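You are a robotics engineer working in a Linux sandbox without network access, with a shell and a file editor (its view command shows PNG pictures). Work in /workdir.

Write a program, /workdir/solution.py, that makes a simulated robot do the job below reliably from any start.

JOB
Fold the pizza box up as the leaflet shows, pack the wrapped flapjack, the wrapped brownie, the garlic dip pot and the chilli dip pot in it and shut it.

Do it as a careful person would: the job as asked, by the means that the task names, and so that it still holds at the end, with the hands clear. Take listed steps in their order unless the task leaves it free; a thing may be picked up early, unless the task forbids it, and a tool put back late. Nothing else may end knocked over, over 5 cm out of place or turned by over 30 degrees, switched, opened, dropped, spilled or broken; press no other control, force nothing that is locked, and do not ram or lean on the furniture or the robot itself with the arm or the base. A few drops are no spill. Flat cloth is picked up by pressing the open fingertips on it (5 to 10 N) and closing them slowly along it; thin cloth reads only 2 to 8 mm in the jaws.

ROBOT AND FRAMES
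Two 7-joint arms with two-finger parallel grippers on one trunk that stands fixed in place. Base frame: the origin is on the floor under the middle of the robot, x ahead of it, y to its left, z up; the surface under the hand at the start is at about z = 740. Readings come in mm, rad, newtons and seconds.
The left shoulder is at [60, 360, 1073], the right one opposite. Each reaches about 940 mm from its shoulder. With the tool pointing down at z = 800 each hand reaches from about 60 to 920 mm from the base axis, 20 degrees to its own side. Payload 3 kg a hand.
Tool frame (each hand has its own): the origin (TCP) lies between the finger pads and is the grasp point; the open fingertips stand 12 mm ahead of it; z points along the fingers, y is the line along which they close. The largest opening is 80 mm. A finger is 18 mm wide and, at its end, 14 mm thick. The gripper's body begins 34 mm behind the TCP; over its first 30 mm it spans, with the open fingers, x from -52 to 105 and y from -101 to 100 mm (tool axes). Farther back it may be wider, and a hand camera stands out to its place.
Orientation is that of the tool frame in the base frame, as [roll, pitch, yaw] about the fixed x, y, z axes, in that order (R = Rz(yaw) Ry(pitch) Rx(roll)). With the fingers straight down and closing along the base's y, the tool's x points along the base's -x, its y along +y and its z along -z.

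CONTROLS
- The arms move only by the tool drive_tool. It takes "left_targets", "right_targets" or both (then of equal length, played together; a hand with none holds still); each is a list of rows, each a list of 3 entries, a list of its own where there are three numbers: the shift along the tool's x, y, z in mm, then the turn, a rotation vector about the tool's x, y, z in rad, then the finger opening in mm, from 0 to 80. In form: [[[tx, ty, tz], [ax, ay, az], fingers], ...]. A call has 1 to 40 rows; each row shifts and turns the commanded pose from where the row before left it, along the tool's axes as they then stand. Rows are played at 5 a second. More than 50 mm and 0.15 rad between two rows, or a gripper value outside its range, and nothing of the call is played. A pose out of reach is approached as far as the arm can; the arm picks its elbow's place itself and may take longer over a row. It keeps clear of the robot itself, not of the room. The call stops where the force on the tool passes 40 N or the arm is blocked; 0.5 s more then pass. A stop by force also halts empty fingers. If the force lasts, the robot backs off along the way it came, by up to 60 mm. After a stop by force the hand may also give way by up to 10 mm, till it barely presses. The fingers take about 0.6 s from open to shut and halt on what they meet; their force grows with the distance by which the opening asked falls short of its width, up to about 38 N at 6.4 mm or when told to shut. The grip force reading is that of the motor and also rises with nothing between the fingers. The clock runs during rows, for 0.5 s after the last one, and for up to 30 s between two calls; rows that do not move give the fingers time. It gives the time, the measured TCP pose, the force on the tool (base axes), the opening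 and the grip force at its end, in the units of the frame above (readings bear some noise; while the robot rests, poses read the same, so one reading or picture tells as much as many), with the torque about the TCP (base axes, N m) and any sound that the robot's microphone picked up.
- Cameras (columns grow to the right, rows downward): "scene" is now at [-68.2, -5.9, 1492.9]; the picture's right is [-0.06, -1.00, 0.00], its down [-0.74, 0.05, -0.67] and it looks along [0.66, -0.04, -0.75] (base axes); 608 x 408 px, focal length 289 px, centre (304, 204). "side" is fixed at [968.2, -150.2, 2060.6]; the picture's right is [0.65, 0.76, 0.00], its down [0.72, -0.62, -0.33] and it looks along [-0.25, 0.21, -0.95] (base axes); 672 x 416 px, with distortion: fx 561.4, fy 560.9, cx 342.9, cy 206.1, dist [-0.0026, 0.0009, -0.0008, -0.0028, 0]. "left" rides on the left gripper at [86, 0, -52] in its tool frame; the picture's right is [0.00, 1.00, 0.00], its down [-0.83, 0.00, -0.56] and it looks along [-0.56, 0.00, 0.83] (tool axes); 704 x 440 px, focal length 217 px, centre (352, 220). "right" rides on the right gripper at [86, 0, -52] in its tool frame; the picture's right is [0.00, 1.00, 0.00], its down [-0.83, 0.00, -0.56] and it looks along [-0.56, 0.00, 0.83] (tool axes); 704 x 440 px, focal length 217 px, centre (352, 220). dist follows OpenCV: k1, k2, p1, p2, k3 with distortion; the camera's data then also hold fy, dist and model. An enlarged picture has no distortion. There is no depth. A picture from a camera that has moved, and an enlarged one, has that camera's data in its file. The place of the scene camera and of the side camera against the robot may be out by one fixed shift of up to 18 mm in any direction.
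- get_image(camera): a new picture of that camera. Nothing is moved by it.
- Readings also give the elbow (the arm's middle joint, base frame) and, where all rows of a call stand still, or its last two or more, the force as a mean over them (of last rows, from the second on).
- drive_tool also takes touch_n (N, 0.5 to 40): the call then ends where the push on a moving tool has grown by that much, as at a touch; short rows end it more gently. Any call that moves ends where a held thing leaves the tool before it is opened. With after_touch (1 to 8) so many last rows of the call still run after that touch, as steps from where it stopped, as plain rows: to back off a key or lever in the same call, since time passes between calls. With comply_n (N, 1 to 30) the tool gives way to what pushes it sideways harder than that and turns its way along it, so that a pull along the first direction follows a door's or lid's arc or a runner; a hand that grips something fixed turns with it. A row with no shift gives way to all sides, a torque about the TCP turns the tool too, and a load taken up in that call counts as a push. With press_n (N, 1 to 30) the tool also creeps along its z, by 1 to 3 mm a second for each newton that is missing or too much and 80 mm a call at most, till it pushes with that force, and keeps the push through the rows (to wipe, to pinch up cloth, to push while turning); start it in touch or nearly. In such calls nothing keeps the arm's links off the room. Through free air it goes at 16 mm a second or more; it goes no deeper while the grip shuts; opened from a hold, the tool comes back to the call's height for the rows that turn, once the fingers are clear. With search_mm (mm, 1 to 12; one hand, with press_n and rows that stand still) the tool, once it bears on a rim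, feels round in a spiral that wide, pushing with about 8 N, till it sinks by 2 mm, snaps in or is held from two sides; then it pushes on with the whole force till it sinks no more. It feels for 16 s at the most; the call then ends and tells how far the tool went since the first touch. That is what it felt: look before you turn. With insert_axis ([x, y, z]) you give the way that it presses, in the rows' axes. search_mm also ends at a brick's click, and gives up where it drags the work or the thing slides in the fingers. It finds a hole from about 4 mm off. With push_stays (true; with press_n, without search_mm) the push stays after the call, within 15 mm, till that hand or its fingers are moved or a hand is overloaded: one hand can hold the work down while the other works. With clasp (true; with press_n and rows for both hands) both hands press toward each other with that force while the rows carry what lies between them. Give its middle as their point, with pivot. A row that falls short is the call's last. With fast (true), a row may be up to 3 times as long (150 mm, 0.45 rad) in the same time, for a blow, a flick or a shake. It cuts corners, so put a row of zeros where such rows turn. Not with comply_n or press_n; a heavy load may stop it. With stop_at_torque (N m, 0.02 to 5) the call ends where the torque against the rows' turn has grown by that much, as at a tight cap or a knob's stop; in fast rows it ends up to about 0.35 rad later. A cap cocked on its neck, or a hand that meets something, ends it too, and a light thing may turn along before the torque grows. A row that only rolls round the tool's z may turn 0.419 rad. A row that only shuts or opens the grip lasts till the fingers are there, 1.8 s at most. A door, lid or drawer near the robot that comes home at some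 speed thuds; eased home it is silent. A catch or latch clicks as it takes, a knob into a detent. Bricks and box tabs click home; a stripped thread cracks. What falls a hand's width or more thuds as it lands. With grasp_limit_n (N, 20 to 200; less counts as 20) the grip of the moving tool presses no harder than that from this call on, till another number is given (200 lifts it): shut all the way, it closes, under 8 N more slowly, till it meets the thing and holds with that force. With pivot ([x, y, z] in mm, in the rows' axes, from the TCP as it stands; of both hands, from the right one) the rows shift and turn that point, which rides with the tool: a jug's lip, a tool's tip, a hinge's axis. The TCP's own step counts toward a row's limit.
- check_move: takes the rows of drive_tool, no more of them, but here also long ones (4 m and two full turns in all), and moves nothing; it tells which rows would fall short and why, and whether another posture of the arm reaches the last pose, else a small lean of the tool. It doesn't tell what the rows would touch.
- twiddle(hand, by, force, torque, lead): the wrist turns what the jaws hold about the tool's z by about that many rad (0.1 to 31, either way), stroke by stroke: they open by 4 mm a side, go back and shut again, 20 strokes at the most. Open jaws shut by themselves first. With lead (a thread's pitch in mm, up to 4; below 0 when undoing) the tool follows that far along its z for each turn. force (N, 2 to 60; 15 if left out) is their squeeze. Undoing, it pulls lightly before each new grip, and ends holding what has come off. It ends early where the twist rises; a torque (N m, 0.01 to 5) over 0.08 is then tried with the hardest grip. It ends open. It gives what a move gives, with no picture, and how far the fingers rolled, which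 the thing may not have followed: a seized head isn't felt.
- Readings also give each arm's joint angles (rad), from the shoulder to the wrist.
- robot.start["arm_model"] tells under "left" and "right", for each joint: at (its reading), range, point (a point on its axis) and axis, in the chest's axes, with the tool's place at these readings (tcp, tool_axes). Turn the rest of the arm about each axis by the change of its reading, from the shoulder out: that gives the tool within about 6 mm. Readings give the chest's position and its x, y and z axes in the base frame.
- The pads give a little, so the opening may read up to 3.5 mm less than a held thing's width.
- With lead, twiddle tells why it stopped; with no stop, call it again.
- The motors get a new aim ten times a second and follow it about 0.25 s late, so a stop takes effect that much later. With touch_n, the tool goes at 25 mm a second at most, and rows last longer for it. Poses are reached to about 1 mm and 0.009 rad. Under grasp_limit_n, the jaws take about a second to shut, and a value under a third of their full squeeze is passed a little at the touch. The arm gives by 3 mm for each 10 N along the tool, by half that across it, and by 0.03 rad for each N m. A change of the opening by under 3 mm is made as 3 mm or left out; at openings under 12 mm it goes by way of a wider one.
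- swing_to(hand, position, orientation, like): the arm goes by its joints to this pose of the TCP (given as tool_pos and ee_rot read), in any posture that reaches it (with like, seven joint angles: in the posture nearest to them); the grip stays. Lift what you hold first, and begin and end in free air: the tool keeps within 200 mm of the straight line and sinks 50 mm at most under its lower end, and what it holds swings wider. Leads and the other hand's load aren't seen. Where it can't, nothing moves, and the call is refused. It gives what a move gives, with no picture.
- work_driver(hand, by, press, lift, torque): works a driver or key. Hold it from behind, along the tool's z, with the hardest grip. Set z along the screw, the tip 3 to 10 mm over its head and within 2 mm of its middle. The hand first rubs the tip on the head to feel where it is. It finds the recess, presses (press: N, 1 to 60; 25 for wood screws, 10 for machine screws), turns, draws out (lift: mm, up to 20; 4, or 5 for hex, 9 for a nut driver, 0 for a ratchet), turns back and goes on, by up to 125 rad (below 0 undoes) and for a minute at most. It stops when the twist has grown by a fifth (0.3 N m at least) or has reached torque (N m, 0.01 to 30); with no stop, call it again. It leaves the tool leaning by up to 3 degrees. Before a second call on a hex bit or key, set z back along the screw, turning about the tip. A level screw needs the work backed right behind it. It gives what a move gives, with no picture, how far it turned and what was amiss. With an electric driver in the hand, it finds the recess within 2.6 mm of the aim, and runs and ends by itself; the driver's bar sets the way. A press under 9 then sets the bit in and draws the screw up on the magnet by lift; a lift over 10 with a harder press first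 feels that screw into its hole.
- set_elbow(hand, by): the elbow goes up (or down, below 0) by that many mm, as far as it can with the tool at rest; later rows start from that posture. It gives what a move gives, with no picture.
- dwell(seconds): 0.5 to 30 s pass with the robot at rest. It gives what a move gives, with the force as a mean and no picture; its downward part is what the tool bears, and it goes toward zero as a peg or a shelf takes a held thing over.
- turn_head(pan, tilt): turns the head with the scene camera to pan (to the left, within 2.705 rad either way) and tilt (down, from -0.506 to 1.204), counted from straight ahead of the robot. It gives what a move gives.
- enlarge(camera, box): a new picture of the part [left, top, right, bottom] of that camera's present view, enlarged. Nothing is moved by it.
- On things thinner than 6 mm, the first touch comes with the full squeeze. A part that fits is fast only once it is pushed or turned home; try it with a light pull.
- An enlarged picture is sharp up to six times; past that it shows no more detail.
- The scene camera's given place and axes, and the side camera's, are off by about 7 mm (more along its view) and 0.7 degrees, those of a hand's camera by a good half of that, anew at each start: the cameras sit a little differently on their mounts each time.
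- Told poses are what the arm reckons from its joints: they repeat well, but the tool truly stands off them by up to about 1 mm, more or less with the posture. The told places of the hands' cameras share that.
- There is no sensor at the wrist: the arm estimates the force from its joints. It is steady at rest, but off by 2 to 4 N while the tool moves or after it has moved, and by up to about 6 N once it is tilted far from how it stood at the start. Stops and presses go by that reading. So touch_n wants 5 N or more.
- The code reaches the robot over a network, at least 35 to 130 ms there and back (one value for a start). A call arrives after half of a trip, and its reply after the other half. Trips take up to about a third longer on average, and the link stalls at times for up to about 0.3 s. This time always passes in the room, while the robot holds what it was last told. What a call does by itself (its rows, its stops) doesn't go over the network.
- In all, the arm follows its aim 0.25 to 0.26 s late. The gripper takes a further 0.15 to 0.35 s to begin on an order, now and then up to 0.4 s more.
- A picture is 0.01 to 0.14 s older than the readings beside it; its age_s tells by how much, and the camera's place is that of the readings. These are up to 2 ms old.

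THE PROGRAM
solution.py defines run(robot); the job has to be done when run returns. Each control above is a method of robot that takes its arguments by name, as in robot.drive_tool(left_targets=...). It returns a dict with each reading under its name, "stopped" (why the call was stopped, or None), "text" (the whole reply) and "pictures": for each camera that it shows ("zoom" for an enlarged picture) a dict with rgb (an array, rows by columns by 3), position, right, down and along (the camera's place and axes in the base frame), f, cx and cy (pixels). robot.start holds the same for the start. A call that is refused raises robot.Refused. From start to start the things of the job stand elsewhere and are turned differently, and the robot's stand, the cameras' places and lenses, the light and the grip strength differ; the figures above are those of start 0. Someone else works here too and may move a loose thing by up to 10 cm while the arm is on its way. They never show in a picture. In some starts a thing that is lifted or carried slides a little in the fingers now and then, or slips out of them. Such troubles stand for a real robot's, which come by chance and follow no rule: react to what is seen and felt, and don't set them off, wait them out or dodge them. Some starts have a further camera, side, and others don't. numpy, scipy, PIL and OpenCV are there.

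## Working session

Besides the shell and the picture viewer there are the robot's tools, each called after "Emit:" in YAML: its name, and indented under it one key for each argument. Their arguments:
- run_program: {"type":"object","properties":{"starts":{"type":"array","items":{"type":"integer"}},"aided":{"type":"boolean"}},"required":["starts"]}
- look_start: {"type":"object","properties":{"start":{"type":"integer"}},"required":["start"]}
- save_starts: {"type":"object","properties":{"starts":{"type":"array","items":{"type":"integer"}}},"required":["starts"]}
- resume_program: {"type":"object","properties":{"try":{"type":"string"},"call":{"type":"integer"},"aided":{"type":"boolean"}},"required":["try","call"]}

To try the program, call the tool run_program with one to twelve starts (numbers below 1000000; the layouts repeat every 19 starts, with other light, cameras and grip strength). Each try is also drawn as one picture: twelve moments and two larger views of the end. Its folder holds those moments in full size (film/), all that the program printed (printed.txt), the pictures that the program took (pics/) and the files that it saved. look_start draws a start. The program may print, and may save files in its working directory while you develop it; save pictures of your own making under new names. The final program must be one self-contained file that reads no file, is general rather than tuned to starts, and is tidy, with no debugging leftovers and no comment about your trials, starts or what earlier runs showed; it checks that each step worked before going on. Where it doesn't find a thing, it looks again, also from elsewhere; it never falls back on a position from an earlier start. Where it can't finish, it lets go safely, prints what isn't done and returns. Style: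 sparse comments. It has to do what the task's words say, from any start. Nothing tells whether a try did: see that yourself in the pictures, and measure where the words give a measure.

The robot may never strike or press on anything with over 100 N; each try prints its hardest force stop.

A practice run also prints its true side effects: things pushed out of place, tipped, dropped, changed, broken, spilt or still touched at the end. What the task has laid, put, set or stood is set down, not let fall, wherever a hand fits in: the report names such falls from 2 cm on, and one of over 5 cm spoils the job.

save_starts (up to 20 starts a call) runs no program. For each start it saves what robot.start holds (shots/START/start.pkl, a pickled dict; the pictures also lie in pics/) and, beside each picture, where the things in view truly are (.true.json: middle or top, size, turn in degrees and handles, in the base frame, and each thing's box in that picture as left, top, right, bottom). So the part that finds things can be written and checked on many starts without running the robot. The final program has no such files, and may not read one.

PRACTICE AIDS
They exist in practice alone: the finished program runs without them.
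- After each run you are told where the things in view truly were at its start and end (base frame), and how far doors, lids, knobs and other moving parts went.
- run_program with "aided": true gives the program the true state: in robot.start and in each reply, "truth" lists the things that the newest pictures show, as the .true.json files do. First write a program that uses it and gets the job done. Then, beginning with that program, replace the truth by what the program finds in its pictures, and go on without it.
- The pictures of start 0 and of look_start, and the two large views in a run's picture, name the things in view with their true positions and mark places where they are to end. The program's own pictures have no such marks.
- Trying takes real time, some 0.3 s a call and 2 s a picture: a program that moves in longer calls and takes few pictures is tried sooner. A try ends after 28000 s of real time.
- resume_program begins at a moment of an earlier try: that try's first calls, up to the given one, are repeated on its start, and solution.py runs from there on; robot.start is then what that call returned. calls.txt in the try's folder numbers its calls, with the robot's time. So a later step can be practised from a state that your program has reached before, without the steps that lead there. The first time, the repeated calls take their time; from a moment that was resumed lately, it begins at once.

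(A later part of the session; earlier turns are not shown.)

View /workdir/v/s0.png

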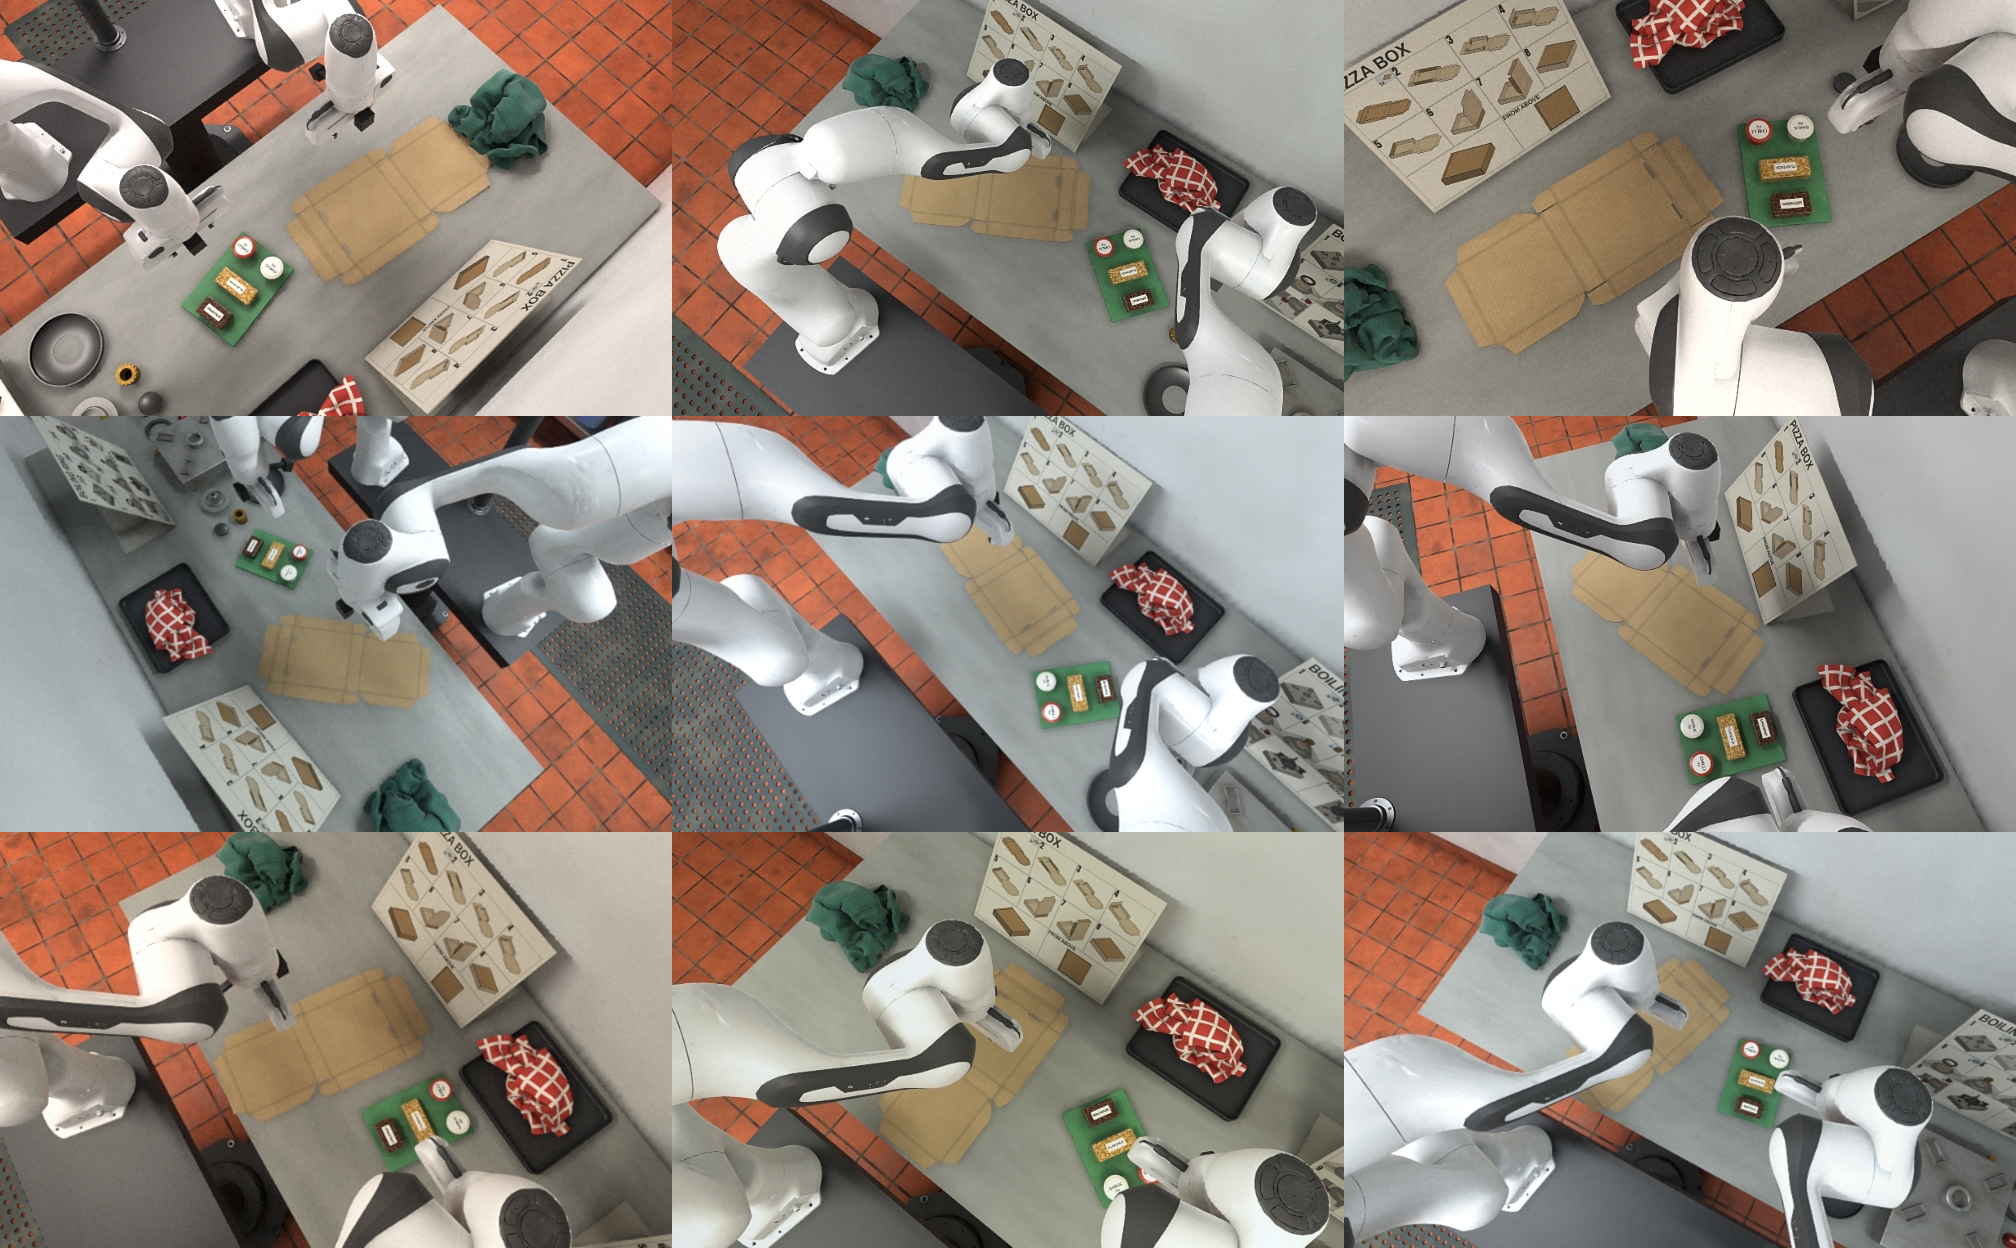

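```bash
cd /workdir; cat > solution.py <<'E'
import numpy as np
from PIL import Image
def run(robot):
    def sv(r,n):
        for c,p in r['pictures'].items():
            Image.fromarray(p['rgb']).save(f'{n}_{c}.png'); print(n,c,p['rgb'].shape)
    sv(robot.enlarge(camera='side',box=[0,0,270,215]),'a')
    sv(robot.enlarge(camera='side',box=[0,50,135,150]),'b')
    sv(robot.enlarge(camera='side',box=[100,0,235,100]),'c')
    sv(robot.enlarge(camera='side',box=[90,120,390,360]),'d')
    r=robot.drive_tool(left_targets=[[[0,0,0],[0,0,0],0]]*3)
    print({k:v for k,v in r.items() if k!='pictures'}, list(r['pictures']))
    print(robot.check_move(left_targets=[[[0,0,200],[0,0,0],0],[[-600,0,0],[0,0,0],0]]))
    print([a for a in dir(robot) if not a.startswith('_')])
E
```

```text
(no output)
```

Emit:
run_program:
  starts: [2]
  aided: true

```text
start 2: the program ran to its end; ended at 4 s after 6 calls; force stops 0; side effects: none; picture: runs/002_start2/film.png
truly, at the start (base frame, mm): pizza box middle [675.0, 82.0, 741.0], turned 3.0 degrees; wrapped flapjack middle [594.0, -236.0, 761.0], turned 65.0 degrees; pizza box inside top [675.0, 84.0, 743.0], turned 3.0 degrees; wrapped brownie middle [524.0, -204.0, 763.0], turned 65.0 degrees; garlic dip pot middle [650.0, -308.0, 765.0], turned 65.0 degrees; chilli dip pot middle [685.0, -232.0, 765.0], turned 65.0 degrees; green board middle [595.0, -236.0, 745.0], turned 65.0 degrees; pizza box left side middle [564.0, 75.0, 741.0], turned to 0.0 degrees (shut 90.0, open 0.0); small flame crown middle [615.0, -460.0, 757.0], turned -90.0 degrees; pizza box left front ear middle [572.0, -42.0, 741.0], turned to 0.0 degrees (shut 90.0, open 0.0); pizza box left back ear middle [558.0, 191.0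, 741.0], turned to 0.0 degrees (shut 90.0, open 0.0); burner cap middle [695.0, -460.0, 748.0], turned -90.0 degrees; drip dish middle [475.0, -535.0, 749.0], turned -90.0 degrees; pizza box inner wall middle [685.0, -79.0, 741.0], turned to 0.0 degrees (shut 90.0, open 0.0); burner head middle [650.0, -570.0, 765.0], turned -90.0 degrees; pizza box wall top middle [684.0, -57.0, 741.0], turned to 0.0 degrees (shut 90.0, open 0.0)
truly, at the end (base frame, mm): pizza box middle [675.0, 82.0, 741.0], turned 3.0 degrees; wrapped flapjack middle [594.0, -236.0, 761.0], turned 65.0 degrees; pizza box inside top [675.0, 84.0, 743.0], turned 3.0 degrees; wrapped brownie middle [524.0, -204.0, 763.0], turned 65.0 degrees; garlic dip pot middle [650.0, -308.0, 765.0], turned 65.0 degrees; chilli dip pot middle [685.0, -232.0, 765.0], turned 65.0 degrees; green board middle [595.0, -236.0, 745.0], turned 65.0 degrees; pizza box left side middle [564.0, 75.0, 741.0], turned to 0.0 degrees (shut 90.0, open 0.0); small flame crown middle [615.0, -460.0, 757.0], turned -90.0 degrees; pizza box left front ear middle [572.0, -42.0, 741.0], turned to 0.0 degrees (shut 90.0, open 0.0); pizza box left back ear middle [558.0, 191.0, 741.0], turned to 0.0 degrees (shut 90.0, open 0.0); burner cap middle [695.0, -460.0, 748.0], turned -90.0 degrees; drip dish middle [475.0, -535.0, 749.0], turned -90.0 degrees; pizza box inner wall middle [685.0, -79.0, 741.0], turned to 0.0 degrees (shut 90.0, open 0.0); burner head middle [650.0, -570.0, 765.0], turned -90.0 degrees; pizza box wall top middle [684.0, -57.0, 741.0], turned to 0.0 degrees (shut 90.0, open 0.0)
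truly, parts that move: pizza box left side turns from 90 (shut) to 0 (open) degrees: 0 at the start, 0 to 0 on the way, 0 at the end; pizza box left front ear turns from 90 (shut) to 0 (open) degrees: 0 at the start, 0 to 0 on the way, 0 at the end; pizza box left back ear turns from 90 (shut) to 0 (open) degrees: 0 at the start, 0 to 0 on the way, 0 at the end; pizza box inner wall turns from 90 (shut) to 0 (open) degrees: 0 at the start, 0 to 0 on the way, 0 at the end; pizza box wall top turns from 90 (shut) to 0 (open) degrees: 0 at the start, 0 to 0 on the way, 0 at the end
3.0, 'tilt': 0, 'foot_top_z': [740.0, 743.0]}, {'name': 'wrapped flapjack', 'centre': [594.0, -236.0, 761.0], 'size': [100.0, 42.0, 22.0], 'yaw': 65.0, 'tilt': 0, 'foot_top_z': [750.0, 772.0]}, {'name': 'pizza box inside', 'top': [675.0, 84.0, 743.0], 'size': [156.0, 156.0], 'yaw': 3.0}, {'name': 'wrapped brownie', 'centre': [524.0, -204.0, 763.0], 'size': [75.0, 46.0, 26.0], 'yaw': 65.0, 'tilt': 0, 'foot_top_z': [750.0, 776.0]}, {'name': 'garlic dip pot', 'centre': [650.0, -308.0, 765.0], 'size': [53.0, 53.0, 30.0], 'yaw': 65.0, 'tilt': 0, 'foot_top_z': [750.0, 780.0]}, {'name': 'chilli dip pot', 'centre': [685.0, -232.0, 765.0], 'size': [53.0, 53.0, 30.0], 'yaw': 65.0, 'tilt': 0, 'foot_top_z': [750.0, 780.0]}, {'name': 'green board', 'centre': [595.0, -236.0, 745.0], 'size': [160.0, 225.0, 10.0], 'yaw': 65.0, 'tilt': 0, 'foot_top_z': [740.0, 750.0]}, {'name': 'pizza box left side', 'centre': [564.0, 75.0, 741.0], 'moves': 'turns', 'axis': [-0.06, 1.0, 0.0], 'pivot': [584.0, 77.0, 741.0], 'now': 0.0, 'shut_open': [90.0, 0.0]}, {'name': 'small flame crown', 'centre': [615.0, -460.0, 757.0], 'size': [46.0, 46.0, 34.0], 'yaw': -90.0, 'tilt': 0, 'foot_top_z': [740.0, 774.0]}, {'name': 'pizza box left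 front ear', 'centre': [572.0, -42.0, 741.0], 'handles': [[581.0, -59.0, 741.0]], 'moves': 'turns', 'axis': [-1.0, -0.06, 0.0], 'pivot': [569.0, -18.0, 741.0], 'now': 0.0, 'shut_open': [90.0, 0.0]}, {'name': 'pizza box left back ear', 'centre': [558.0, 191.0, 741.0], 'handles': [[565.0, 207.0, 741.0]], 'moves': 'turns', 'axis': [1.0, 0.06, 0.0], 'pivot': [558.0, 168.0, 741.0], 'now': 0.0, 'shut_open': [90.0, 0.0]}, {'name': 'burner cap', 'centre': [695.0, -460.0, 748.0], 'size': [50.0, 50.0, 17.0], 'yaw': -90.0, 'tilt': 0, 'foot_top_z': [740.0, 757.0]}, {'name': 'drip dish', 'centre': [475.0, -535.0, 749.0], 'size': [164.0, 164.0, 18.0], 'yaw': -90.0, 'tilt': 0, 'foot_top_z': [740.0, 758.0]}, {'name': 'pizza box inner wall', 'centre': [685.0, -79.0, 741.0], 'handles': [[686.0, -90.0, 741.0]], 'moves': 'turns', 'axis': [-1.0, -0.06, 0.0], 'pivot': [684.0, -60.0, 741.0], 'now': 0.0, 'shut_open': [90.0, 0.0]}, {'name': 'burner head', 'centre': [650.0, -570.0, 765.0], 'size': [104.0, 104.0, 50.0], 'yaw': -90.0, 'tilt': 0, 'foot_top_z': [740.0, 790.0]}, {'name': 'pizza box wall top', 'centre': [684.0, -57.0, 741.0], 'moves': 'turns', 'axis': [-1.0, -0.06, 0.0], 'pivot': [683.0, -53.0, 741.0], 'now': 0.0, 'shut_open': [90.0, 0.0]}], 'pictures': {}}
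['Refused', 'start']
```

```bash
cd /workdir; ls -R runs/002_start2; cut -c1-1200 runs/002_start2/printed.txt; cat runs/002_start2/calls.txt
```

```text
runs/002_start2:
a_zoom.png
b_zoom.png
c_zoom.png
calls.txt
d_zoom.png
film
film.png
pics
printed.txt
solution.py

runs/002_start2/film:
00_0s.png
01_0s.png
02_0s.png
03_0s.png
04_0s.png
05_0s.png
06_4s.png
07_4s.png
08_4s.png
09_4s.png
10_4s.png
11_4s.png

runs/002_start2/pics:
000_left.json
000_left.png
000_right.json
000_right.png
000_scene.json
000_scene.png
000_side.json
000_side.png
001_zoom.json
001_zoom.png
002_zoom.json
002_zoom.png
003_zoom.json
003_zoom.png
004_zoom.json
004_zoom.png
a zoom (416, 672, 3)
b zoom (416, 672, 3)
c zoom (416, 672, 3)
d zoom (416, 672, 3)
{'stopped': None, 'text': "t: 3.4\nleft_tool_pos: [406.6, 57.6, 1065.6]\nleft_ee_rot: [3.141, 0.0, -3.14]\nleft_ft_force: [-0.1, -0.2, 0.0]\nleft_mean force: [-0.13, -0.21, 0.01]\nleft_ft_torque: [0.02, 0.0, 0.01]\nleft_opening: 0.0\nleft_finger_force: 28.0\nleft_joint angles: [0.552, -0.258, 0.157, 2.367, 0.047, 1.03, 0.682]\nleft_elbow: [52.1, 350.1, 1398.9]\nright_tool_pos: [526.8, -293.4, 1070.9]\nright_ee_rot: [3.142, -0.002, 3.14]\nright_ft_force: [0.3, 0.5, 0.6]\nright_mean force: [0.05, 0.65, 0.57]\nright_ft_torque: [-0.05, 0.05, 0.01]\nright_opening: 80.0\nright_finger_force: 0.0\nright_joint angles: [0.054, -0.225, 0.084, 2.321, 0.023, 1.045, 0.126]\nright_elbow: [68.9, -352.9, 1399.1]\nleft joints allow a turn about the tool's z of: [4.363, -1.396]\nchest position: [-0.0, -0.0, 1072.8]\nchest axes: [[1.0, 0.0, 0.0], [0.0, 1.0, 0.0], [0.0, 0.0, 1.0]]\nhead pan, tilt: [-0.147, 0.803]", 't': 3.4, 'left_tool_pos': [406.6, 57.6, 1065.6], 'left_ee_rot': [3.141, 0.0, -3.14], 'left_ft_force': [-0.1, -0.2, 0.0], 'left_mean force': [-0.13, -0.21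, 0.01], 'left_ft_torque': [0.02, 0.0, 0.01], 'left_opening': 0.0, 'left_finger_force': 28.0, 'left_joint angles': [0.552, -0.258, 0.157, 
{'stopped': None, 'text': 'left hand would fall short: row 2 (row 2: the arm is stretched; short by 198.0 mm and 0.0 rad; no clear posture reaches the last pose from here)', 'left hand would fall short': 'row 2 (row 2: the arm is stretched; short by 198.0 mm and 0.0 rad; no clear posture reaches the last pose from here)', 'truth': [{'name': 'pizza box', 'centre': [675.0, 82.0, 741.0], 'size': [183.0, 193.0, 3.0], 'yaw': 3.0, 'tilt': 0, 'foot_top_z': [740.0, 743.0]}, {'name': 'wrapped flapjack', 'centre': [594.0, -236.0, 761.0], 'size': [100.0, 42.0, 22.0], 'yaw': 65.0, 'tilt': 0, 'foot_top_z': [750.0, 772.0]}, {'name': 'pizza box inside', 'top': [675.0, 84.0, 743.0], 'size': [156.0, 156.0], 'yaw': 3.0}, {'name': 'wrapped brownie', 'centre': [524.0, -204.0, 763.0], 'size': [75.0, 46.0, 26.0], 'yaw': 65.0, 'tilt': 0, 'foot_top_z': [750.0, 776.0]}, {'name': 'garlic dip pot', 'centre': [650.0, -308.0, 765.0], 'size': [53.0, 53.0, 30.0], 'yaw': 65.0, 'tilt': 0, 'foot_top_z': [750.0, 780.0]}, {'name': 'chilli dip pot', 'centre': [685.0, -232.0, 765.0], 'size': [53.0, 53.0, 30.0], 'yaw': 65.0, 'tilt': 0, 'foot_top_z': [750.0, 780.0]}, {'name': 'green board', 'centre': [595.0, -236.0, 745.
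['Refused', 'start']
1 0.1 s enlarge
2 0.4 s enlarge
3 0.7 s enlarge
4 1.0 s enlarge
5 3.4 s drive_tool
6 3.5 s check_move
```

View /workdir/runs/002_start2/a_zoom.png

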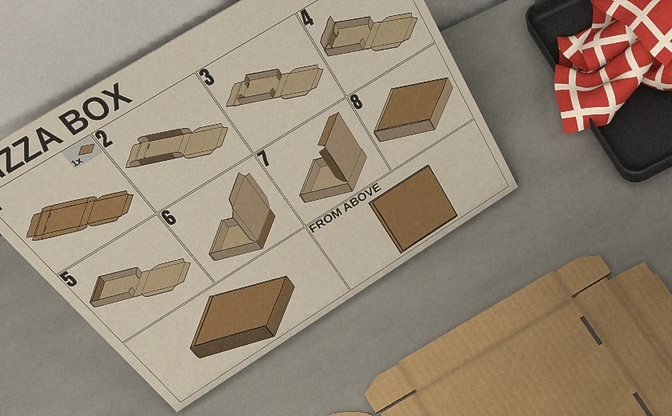

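View /workdir/runs/002_start2/d_zoom.png

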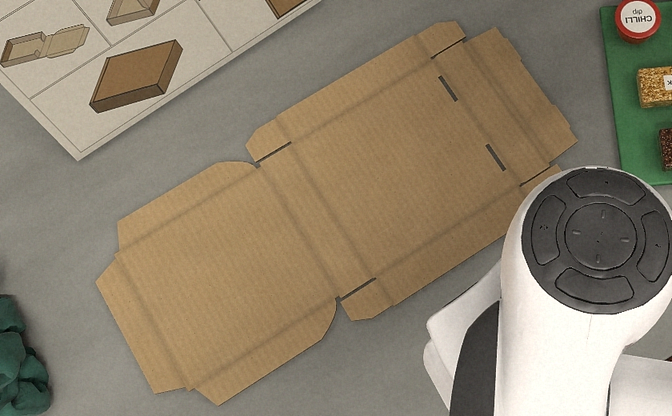

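View /workdir/runs/002_start2/film.png

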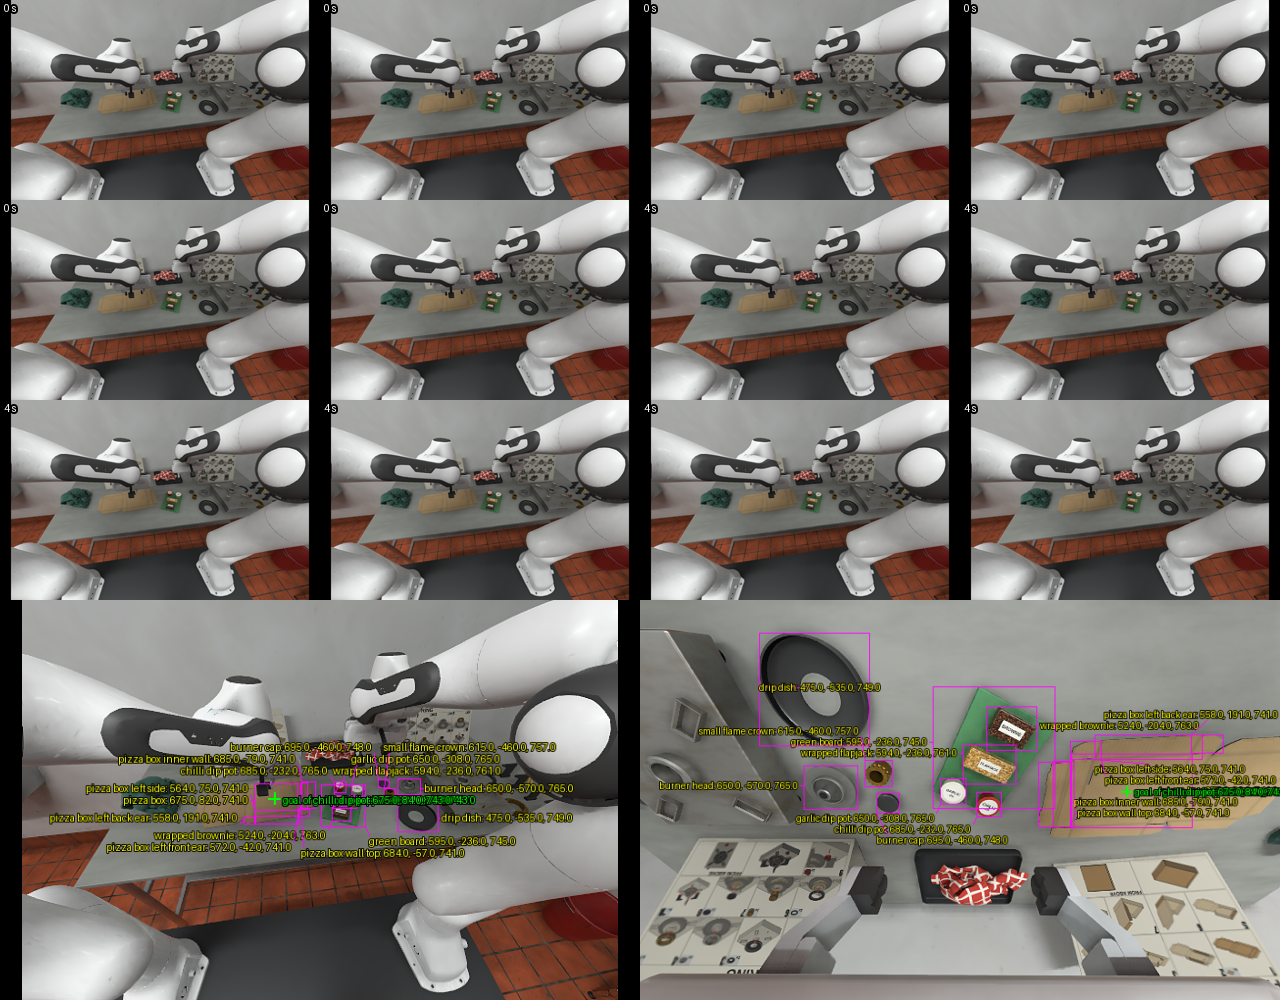

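```bash
cd /workdir; cat > solution.py <<'E'
import numpy as np
from PIL import Image
def run(robot):
    def sv(r,n):
        for c,p in r['pictures'].items():
            Image.fromarray(p['rgb']).save(f'{n}_{c}.png')
    pts={1:(80,215),2:(177,145),3:(275,88),4:(368,35),5:(138,280),6:(242,218),7:(333,160),8:(413,110)}
    for k,(x,y) in pts.items():
        u=-38.6+x*347.3/672+0; v=y*215/416
        u=x*347.3/672
        sv(robot.enlarge(camera='side',box=[max(0,int(u-56)),max(0,int(v-35)),max(0,int(u-56))+112,max(0,int(v-35))+70]),f'l{k}')
E
```

```text
(no output)
```

Emit:
run_program:
  starts: [2]

```text
start 2: the program ran to its end; ended at 2 s after 8 calls; force stops 0; side effects: none; picture: runs/003_start2/film.png
truly, at the start (base frame, mm): pizza box middle [675.0, 82.0, 741.0], turned 3.0 degrees; wrapped flapjack middle [594.0, -236.0, 761.0], turned 65.0 degrees; pizza box inside top [675.0, 84.0, 743.0], turned 3.0 degrees; wrapped brownie middle [524.0, -204.0, 763.0], turned 65.0 degrees; garlic dip pot middle [650.0, -308.0, 765.0], turned 65.0 degrees; chilli dip pot middle [685.0, -232.0, 765.0], turned 65.0 degrees; green board middle [595.0, -236.0, 745.0], turned 65.0 degrees; pizza box left side middle [564.0, 75.0, 741.0], turned to 0.0 degrees (shut 90.0, open 0.0); small flame crown middle [615.0, -460.0, 757.0], turned -90.0 degrees; pizza box left front ear middle [572.0, -42.0, 741.0], turned to 0.0 degrees (shut 90.0, open 0.0); pizza box left back ear middle [558.0, 191.0, 741.0], turned to 0.0 degrees (shut 90.0, open 0.0); burner cap middle [695.0, -460.0, 748.0], turned -90.0 degrees; drip dish middle [475.0, -535.0, 749.0], turned -90.0 degrees; pizza box inner wall middle [685.0, -79.0, 741.0], turned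 to 0.0 degrees (shut 90.0, open 0.0); burner head middle [650.0, -570.0, 765.0], turned -90.0 degrees; pizza box wall top middle [684.0, -57.0, 741.0], turned to 0.0 degrees (shut 90.0, open 0.0)
truly, at the end (base frame, mm): pizza box middle [675.0, 82.0, 741.0], turned 3.0 degrees; wrapped flapjack middle [594.0, -236.0, 761.0], turned 65.0 degrees; pizza box inside top [675.0, 84.0, 743.0], turned 3.0 degrees; wrapped brownie middle [524.0, -204.0, 763.0], turned 65.0 degrees; garlic dip pot middle [650.0, -308.0, 765.0], turned 65.0 degrees; chilli dip pot middle [685.0, -232.0, 765.0], turned 65.0 degrees; green board middle [595.0, -236.0, 745.0], turned 65.0 degrees; pizza box left side middle [564.0, 75.0, 741.0], turned to 0.0 degrees (shut 90.0, open 0.0); small flame crown middle [615.0, -460.0, 757.0], turned -90.0 degrees; pizza box left front ear middle [572.0, -42.0, 741.0], turned to 0.0 degrees (shut 90.0, open 0.0); pizza box left back ear middle [558.0, 191.0, 741.0], turned to 0.0 degrees (shut 90.0, open 0.0); burner cap middle [695.0, -460.0, 748.0], turned -90.0 degrees; drip dish middle [475.0, -535.0, 749.0], turned -90.0 degrees; pizza box inner wall middle [685.0, -79.0, 741.0], turned to 0.0 degrees (shut 90.0, open 0.0); burner head middle [650.0, -570.0, 765.0], turned -90.0 degrees; pizza box wall top middle [684.0, -57.0, 741.0], turned to 0.0 degrees (shut 90.0, open 0.0)
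truly, parts that move: pizza box left side turns from 90 (shut) to 0 (open) degrees: 0 at the start, 0 to 0 on the way, 0 at the end; pizza box left front ear turns from 90 (shut) to 0 (open) degrees: 0 at the start, 0 to 0 on the way, 0 at the end; pizza box left back ear turns from 90 (shut) to 0 (open) degrees: 0 at the start, 0 to 0 on the way, 0 at the end; pizza box inner wall turns from 90 (shut) to 0 (open) degrees: 0 at the start, 0 to 0 on the way, 0 at the end; pizza box wall top turns from 90 (shut) to 0 (open) degrees: 0 at the start, 0 to 0 on the way, 0 at the end
```

```bash
cd /workdir; d=$(ls -d runs/* | tail -1); python3 -c "
from PIL import Image
W=Image.new('RGB',(1500,1800))
W=Image.new('RGB',(4*500,2*520))
for k in range(8):
    i=Image.open('$d/l%d_zoom.png'%(k+1)).crop((136,0,536,416)).resize((500,520),Image.LANCZOS)
    W.paste(i,((k%4)*500,(k//4)*520))
W.save('v/leaf.png')
"
```

```text
(no output)
```

View /workdir/v/leaf.png

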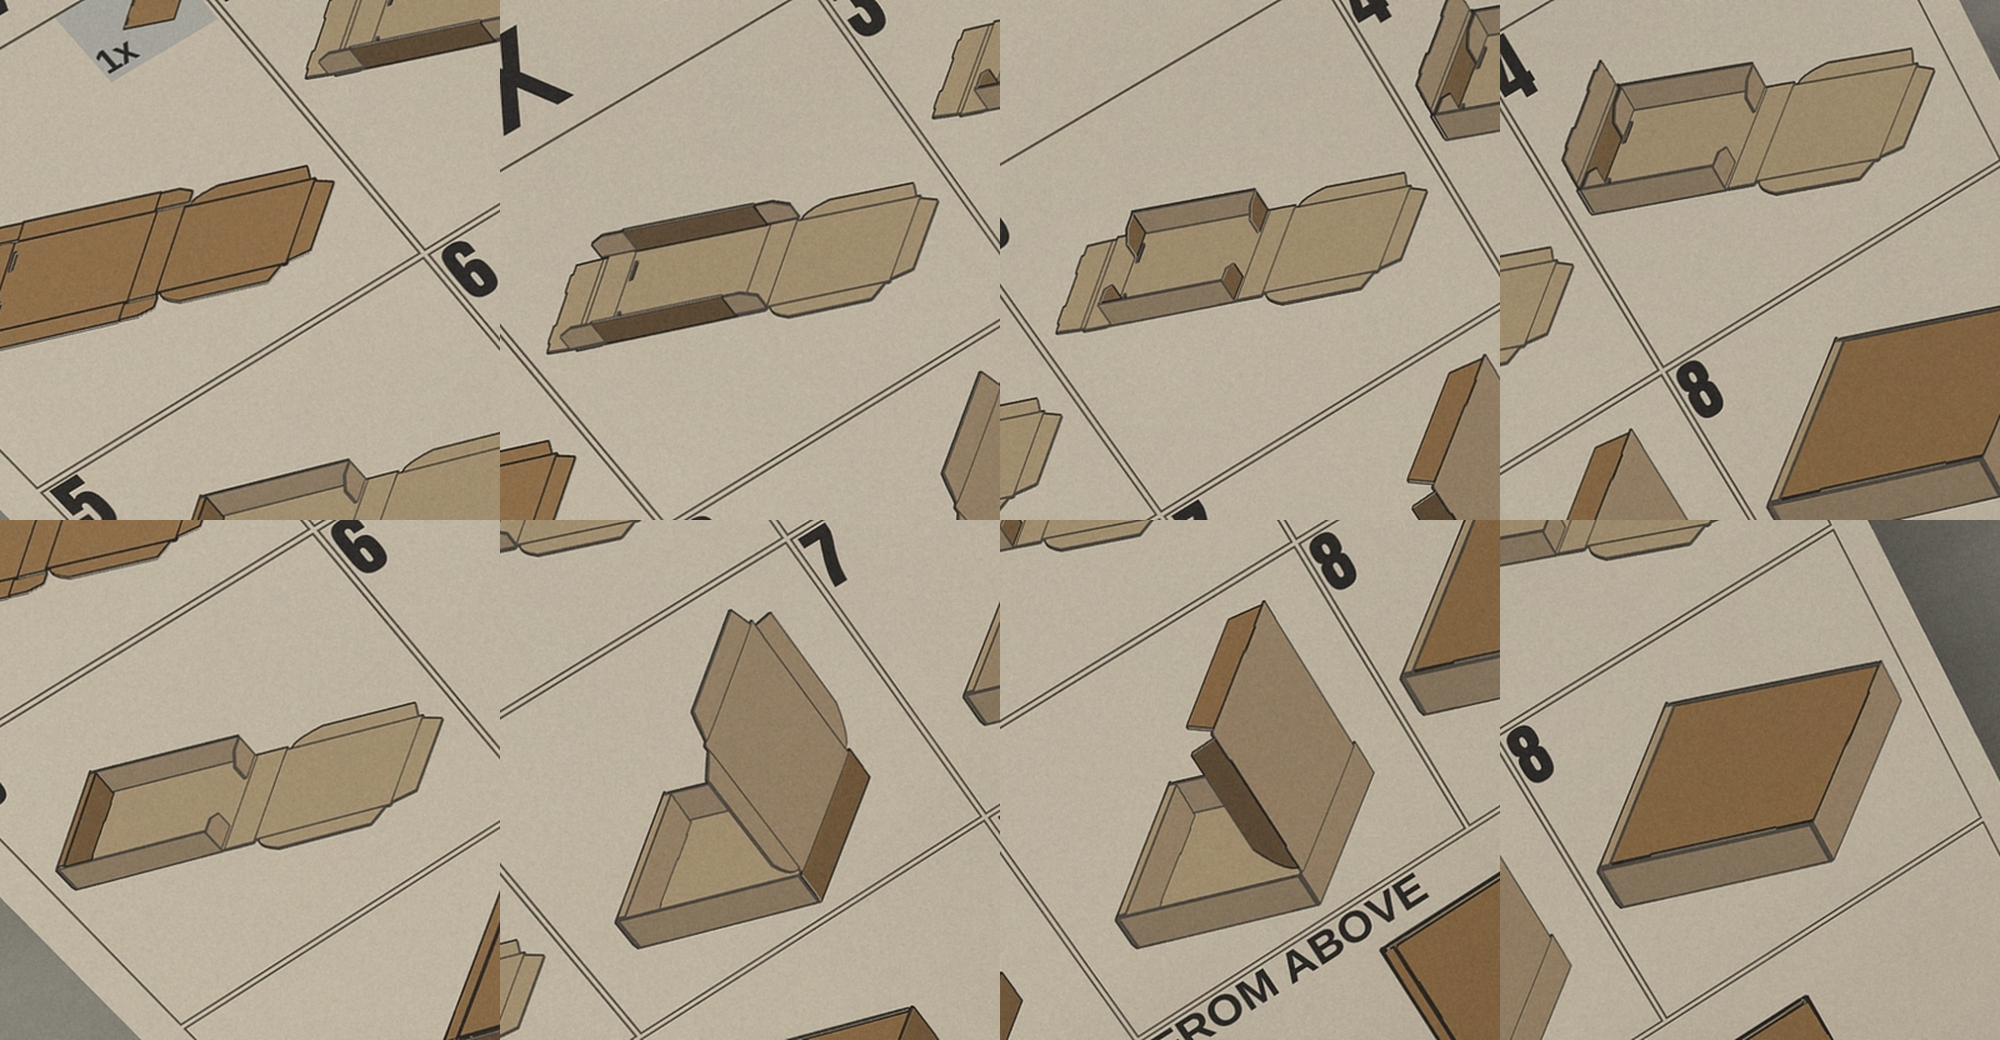

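```bash
cd /workdir; cat > geom.py <<'E'
import json,glob,os,numpy as np,collections
A=collections.defaultdict(list)
for s in range(19):
    T={}
    for f in glob.glob(f'shots/{s}/pics/*.true.json'):
        for t in json.load(open(f))['things']: T[t['name']]=t
    b=T['pizza box'];c=np.array(b['centre']);
    a=np.radians(b['yaw'])
    R=np.array([[np.cos(a),np.sin(a),0],[-np.sin(a),np.cos(a),0],[0,0,1]])
    for n,t in T.items():
        if n.startswith('pizza box ') and 'pivot' in t:
            for k in ('centre','pivot'): A[n,k].append(R@(np.array(t[k])-c))
            if 'handles' in t: A[n,'h'].append(R@(np.array(t['handles'][0])-c))
            A[n,'axis'].append(R@np.array(t['axis']))
            A[n,'now'].append([t['now']]+t['shut_open'])
for k in sorted(A): print(k,len(A[k]),np.mean(A[k],0).round(1))
print([json.load(open(f'shots/{s}/pics/000_scene.json'))['f'] for s in range(19)])
E
python3 geom.py; cat runs/002_start2/pics/004_zoom.json
cat > rect.py <<'E'
import json,numpy as np,cv2
from PIL import Image
c=json.load(open('runs/002_start2/pics/004_zoom.json')); im=np.array(Image.open('runs/002_start2/pics/004_zoom.png'))
a=np.radians(3.4);S=3
ys,xs=np.meshgrid(np.arange(-200*S,400*S)/S,np.arange(-150*S,150*S)/S)
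P=np.stack([675+xs*np.cos(a)-ys*np.sin(a),82+xs*np.sin(a)+ys*np.cos(a),743+0*xs],-1)-c['position']
z=P@c['along'];u=c['cx']+c['f']*(P@c['right'])/z;v=c['cy']+c['f']*(P@c['down'])/z
o=cv2.remap(im,u.astype('f4'),v.astype('f4'),cv2.INTER_CUBIC)
Image.fromarray(o).save('v/rect.png')
E
python3 rect.py
```

```text
('pizza box back wall', 'axis') 16 [ 1. -0.  0.]
('pizza box back wall', 'centre') 16 [0.000e+00 1.163e+02 1.000e-01]
('pizza box back wall', 'now') 16 [ 0. 90.  0.]
('pizza box back wall', 'pivot') 16 [ 0.  96.6  0. ]
('pizza box front wall', 'axis') 12 [-1. -0.  0.]
('pizza box front wall', 'centre') 12 [ 1.000e-01 -1.164e+02  0.000e+00]
('pizza box front wall', 'now') 12 [ 0. 90.  0.]
('pizza box front wall', 'pivot') 12 [  0.3 -96.6   0. ]
('pizza box inner wall', 'axis') 6 [-1. -0.  0.]
('pizza box inner wall', 'centre') 6 [   0.7 -161.5    0. ]
('pizza box inner wall', 'h') 6 [   0.8 -172.5    0. ]
('pizza box inner wall', 'now') 6 [ 0. 90.  0.]
('pizza box inner wall', 'pivot') 6 [   0.5 -142.4    0. ]
('pizza box left back ear', 'axis') 19 [1. 0. 0.]
('pizza box left back ear', 'centre') 19 [-110.9  115.4    0. ]
('pizza box left back ear', 'h') 19 [-102.9  131.6    0. ]
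('pizza box left back ear', 'now') 19 [ 0. 90.  0.]
('pizza box left back ear', 'pivot') 19 [-111.7   93.2    0. ]
('pizza box left front ear', 'axis') 9 [-1. -0.  0.]
('pizza box left front ear', 'centre') 9 [-110.5 -117.6    0. ]
('pizza box left front ear', 'h') 9 [-102.6 -135.8    0. ]
('pizza box left front ear', 'now') 9 [ 0. 90.  0.]
('pizza box left front ear', 'pivot') 9 [-111.6  -93.3    0. ]
('pizza box left lid wing', 'axis') 8 [0. 1. 0.]
('pizza box left lid wing', 'centre') 8 [-1.018e+02  2.301e+02  2.000e-01]
('pizza box left lid wing', 'h') 8 [-1.097e+02  2.383e+02  2.000e-01]
('pizza box left lid wing', 'now') 8 [ 0. 90.  0.]
('pizza box left lid wing', 'pivot') 8 [-8.680e+01  2.275e+02  2.000e-01]
('pizza box left side', 'axis') 18 [-0.  1.  0.]
('pizza box left side', 'centre') 18 [-1.11e+02 -1.00e-01  0.00e+00]
('pizza box left side', 'now') 18 [ 0. 90.  0.]
('pizza box left side', 'pivot') 18 [-91.5  -0.    0. ]
('pizza box lid', 'axis') 9 [1. 0. 0.]
('pizza box lid', 'centre') 9 [ -0.4 227.3   0. ]
('pizza box lid', 'now') 9 [ 0. 90.  0.]
('pizza box lid', 'pivot') 9 [ -0.3 135.6   0. ]
('pizza box lid flap', 'axis') 1 [1. 0. 0.]
('pizza box lid flap', 'centre') 1 [ -0.6 333.4   0. ]
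('pizza box lid flap', 'h') 1 [ -0.6 341.5   0. ]
('pizza box lid flap', 'now') 1 [ 0. 90.  0.]
('pizza box lid flap', 'pivot') 1 [ -0.8 318.3   0. ]
('pizza box right back ear', 'axis') 10 [ 1. -0.  0.]
('pizza box right back ear', 'centre') 10 [111.  115.5   0. ]
('pizza box right back ear', 'h') 10 [106.6 131.6   0. ]
('pizza box right back ear', 'now') 10 [ 0. 90.  0.]
('pizza box right back ear', 'pivot') 10 [111.6  93.2   0. ]
('pizza box right front ear', 'axis') 5 [-1.  0.  0.]
('pizza box right front ear', 'centre') 5 [ 110.7 -117.6    0. ]
('pizza box right front ear', 'h') 5 [ 106.7 -135.6    0. ]
('pizza box right front ear', 'now') 5 [ 0. 90.  0.]
('pizza box right front ear', 'pivot') 5 [111.9 -93.2   0. ]
('pizza box right lid wing', 'axis') 5 [ 0. -1.  0.]
('pizza box right lid wing', 'centre') 5 [101.  230.4   0. ]
('pizza box right lid wing', 'h') 5 [108.8 238.9   0. ]
('pizza box right lid wing', 'now') 5 [ 0. 90.  0.]
('pizza box right lid wing', 'pivot') 5 [ 86.  227.8   0. ]
('pizza box right side', 'axis') 11 [-0. -1.  0.]
('pizza box right side', 'centre') 11 [111.2   0.    0. ]
('pizza box right side', 'now') 11 [ 0. 90.  0.]
('pizza box right side', 'pivot') 11 [91.4  0.1  0. ]
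('pizza box wall top', 'axis') 8 [-1. -0.  0.]
('pizza box wall top', 'centre') 8 [   0.3 -139.2    0. ]
('pizza box wall top', 'now') 8 [ 0. 90.  0.]
('pizza box wall top', 'pivot') 8 [   0.3 -135.6    0. ]
[288.8, 229.4, 227.5, 273.3, 299.4, 291.4, 303.7, 275.3, 282.7, 306.5, 281.7, 269.5, 313.5, 279.8, 314.5, 227.2, 312.9, 309.8, 309.8]
{"position": [365.5, 137.6, 1742.1], "right": [-0.5105, -0.8599, 0.0], "down": [-0.8179, 0.4856, -0.3085], "along": [0.2653, -0.1575, -0.9512], "f": 926.8, "cx": 513.0, "cy": 149.1, "age_s": 0.033}
```

```bash
cd /workdir; cat > lib0.py <<'E'
import numpy as np, cv2, pickle
from scipy.spatial.transform import Rotation as Rot
from PIL import Image
np.set_printoptions(precision=1,suppress=True,linewidth=200)
A=np.array
def rv(v): return Rot.from_rotvec(np.asarray(v,float)).as_matrix()
def rvec(R): return Rot.from_matrix(R).as_rotvec()
def Rx(d): return rv([np.radians(d),0,0])
def Ry(d): return rv([0,np.radians(d),0])
def Rz(d): return rv([0,0,np.radians(d)])
def unit(v): v=np.asarray(v,float); return v/np.linalg.norm(v)
def frame(z,x):
    z=unit(z); x=np.asarray(x,float); x=unit(x-z*(x@z)); return np.column_stack([x,np.cross(z,x),z])
DOWN=np.diag([-1.,1,-1])
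class Bot:
    def __init__(s,robot):
        s.robot=robot; s.r=robot.start; s.cmd={}; s.grip={}; s.n=0
        for h in ('left','right'):
            s.cmd[h]=s.pose(h); s.grip[h]=float(np.clip(round(s.r[h+'_opening']),0,80))
    def pose(s,h): return A(s.r[h+'_tool_pos'],float),Rot.from_euler('xyz',s.r[h+'_ee_rot']).as_matrix()
    def force(s,h): return A(s.r.get(h+'_mean force',s.r[h+'_ft_force']))
    def rows(s,h,way,step,turn):
        p,R=s.cmd[h]; g=s.grip[h]; out=[]
        for w in way:
            q=p if w[0] is None else A(w[0],float); Q=R if len(w)<2 or w[1] is None else w[1]
            g2=g if len(w)<3 or w[2] is None else w[2]
            v=rvec(R.T@Q); n=max(1,int(np.ceil(max(np.linalg.norm(q-p)/step,np.linalg.norm(v)/turn)-1e-6)))
            for i in range(n):
                Ri=R@rv(v*i/n)
                out.append([(Ri.T@(q-p)/n).tolist(),(v/n).tolist(),float(g2)])
            p,R,g=q,Q,g2
        return out,(p,R),g
    def go(s,left=None,right=None,step=40,turn=.12,log=None,**kw):
        rows={};end={}
        for h,w in (('left',left),('right',right)):
            if w is not None: rows[h],end[h],s.grip[h]=s.rows(h,w,step,turn)
        n=max(len(v) for v in rows.values())
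        for h in rows: rows[h]+=[[[0,0,0],[0,0,0],float(s.grip[h])]]*(n-len(rows[h]))
        for i in range(0,n,40):
            s.r=s.robot.drive_tool(**{h+'_targets':v[i:i+40] for h,v in rows.items()},**kw)
            if s.r['stopped']: break
        for h in rows:
            s.cmd[h]=s.pose(h) if s.r['stopped'] or 'press_n' in kw or 'comply_n' in kw else end[h]
        extra=[l for l in s.r['text'].split('\n') if not l.startswith(('t:','left_','right_','chest','head','left joints','right joints'))]
        if log is not None or extra or s.r['stopped']:
            print(f"[{s.r['t']}]",log or '',*[f"{h[0]} {s.loc(s.pose(h)[0])} err{s.pose(h)[0]-end[h][0]} F{s.force(h)} o{s.r[h+'_opening']}" for h in rows],s.r['stopped'] or '',extra or '')
        return s.r['stopped']
    def loc(s,p): return p
    def swing(s,h,p,R,**kw):
        s.r=s.robot.swing_to(hand=h,position=list(map(float,p)),orientation=Rot.from_matrix(R).as_euler('xyz').tolist(),**kw); s.cmd[h]=s.pose(h)
    def pic(s,cam,name=None):
        r=s.robot.get_image(camera=cam); p=r['pictures'][cam]; s.truth=r.get('truth')
        if name: Image.fromarray(p['rgb']).save(name+'.png')
        return p
    def zoom(s,cam,box,name=None):
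        r=s.robot.enlarge(camera=cam,box=[float(b) for b in box]); p=r['pictures']['zoom']; s.truth=r.get('truth')
        if name: Image.fromarray(p['rgb']).save(name+'.png')
        return p
def project(c,P):
    d=np.asarray(P,float)-c['position']; z=d@c['along']
    return np.stack([c['cx']+c['f']*(d@c['right'])/z,c['cy']+c['f']*(d@c['down'])/z],-1)
E
cat > mk.sh <<'E'
#!/bin/bash
cat "$@" > solution.py
E
chmod +x mk.sh
cat > e1.py <<'E'
def run(robot):
    b=Bot(robot)
    T={t['name']:t for t in robot.start['truth']}
    c=A(T['pizza box']['centre']); B=Rz(T['pizza box']['yaw'])
    # left hand camera straight down over the blank
    Rc=DOWN@Ry(34)
    cam=A([86,0,-52.])
    for i,y in enumerate((0,230)):
        p=c+B@A([0,y,260])-Rc@cam
        b.go(left=[(p,Rc)],log='view')
        b.pic('left',f'top{i}')
        b.zoom('left',[352-200,220-125,352+200,220+125])
    b.go(left=[((520,100,1000),DOWN,80)],log='')
    Rr=frame([0,1,0],[0,0,1])
    Rr=Rr@Ry(34)
    b.go(right=[(A([520,-250,1010])-Rr@cam,Rr,80)],log='')
    def shot(n):
        b.zoom('right',[352-120,220-110,352+120,220+40],n); p=b.pic('right'); u,v=project(p,b.pose('left')[0])
        b.zoom('right',[u-58,v-50,u+59,v+23],n+'z'); print(n,b.pose('left'))
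    shot('g0')
    b.go(left=[(None,Rz(-90)@DOWN,80)],log='');shot('g1')
    b.go(left=[(None,None,0)]*3,log='');shot('g2')
E
./mk.sh lib0.py e1.py
```

```text
(no output)
```

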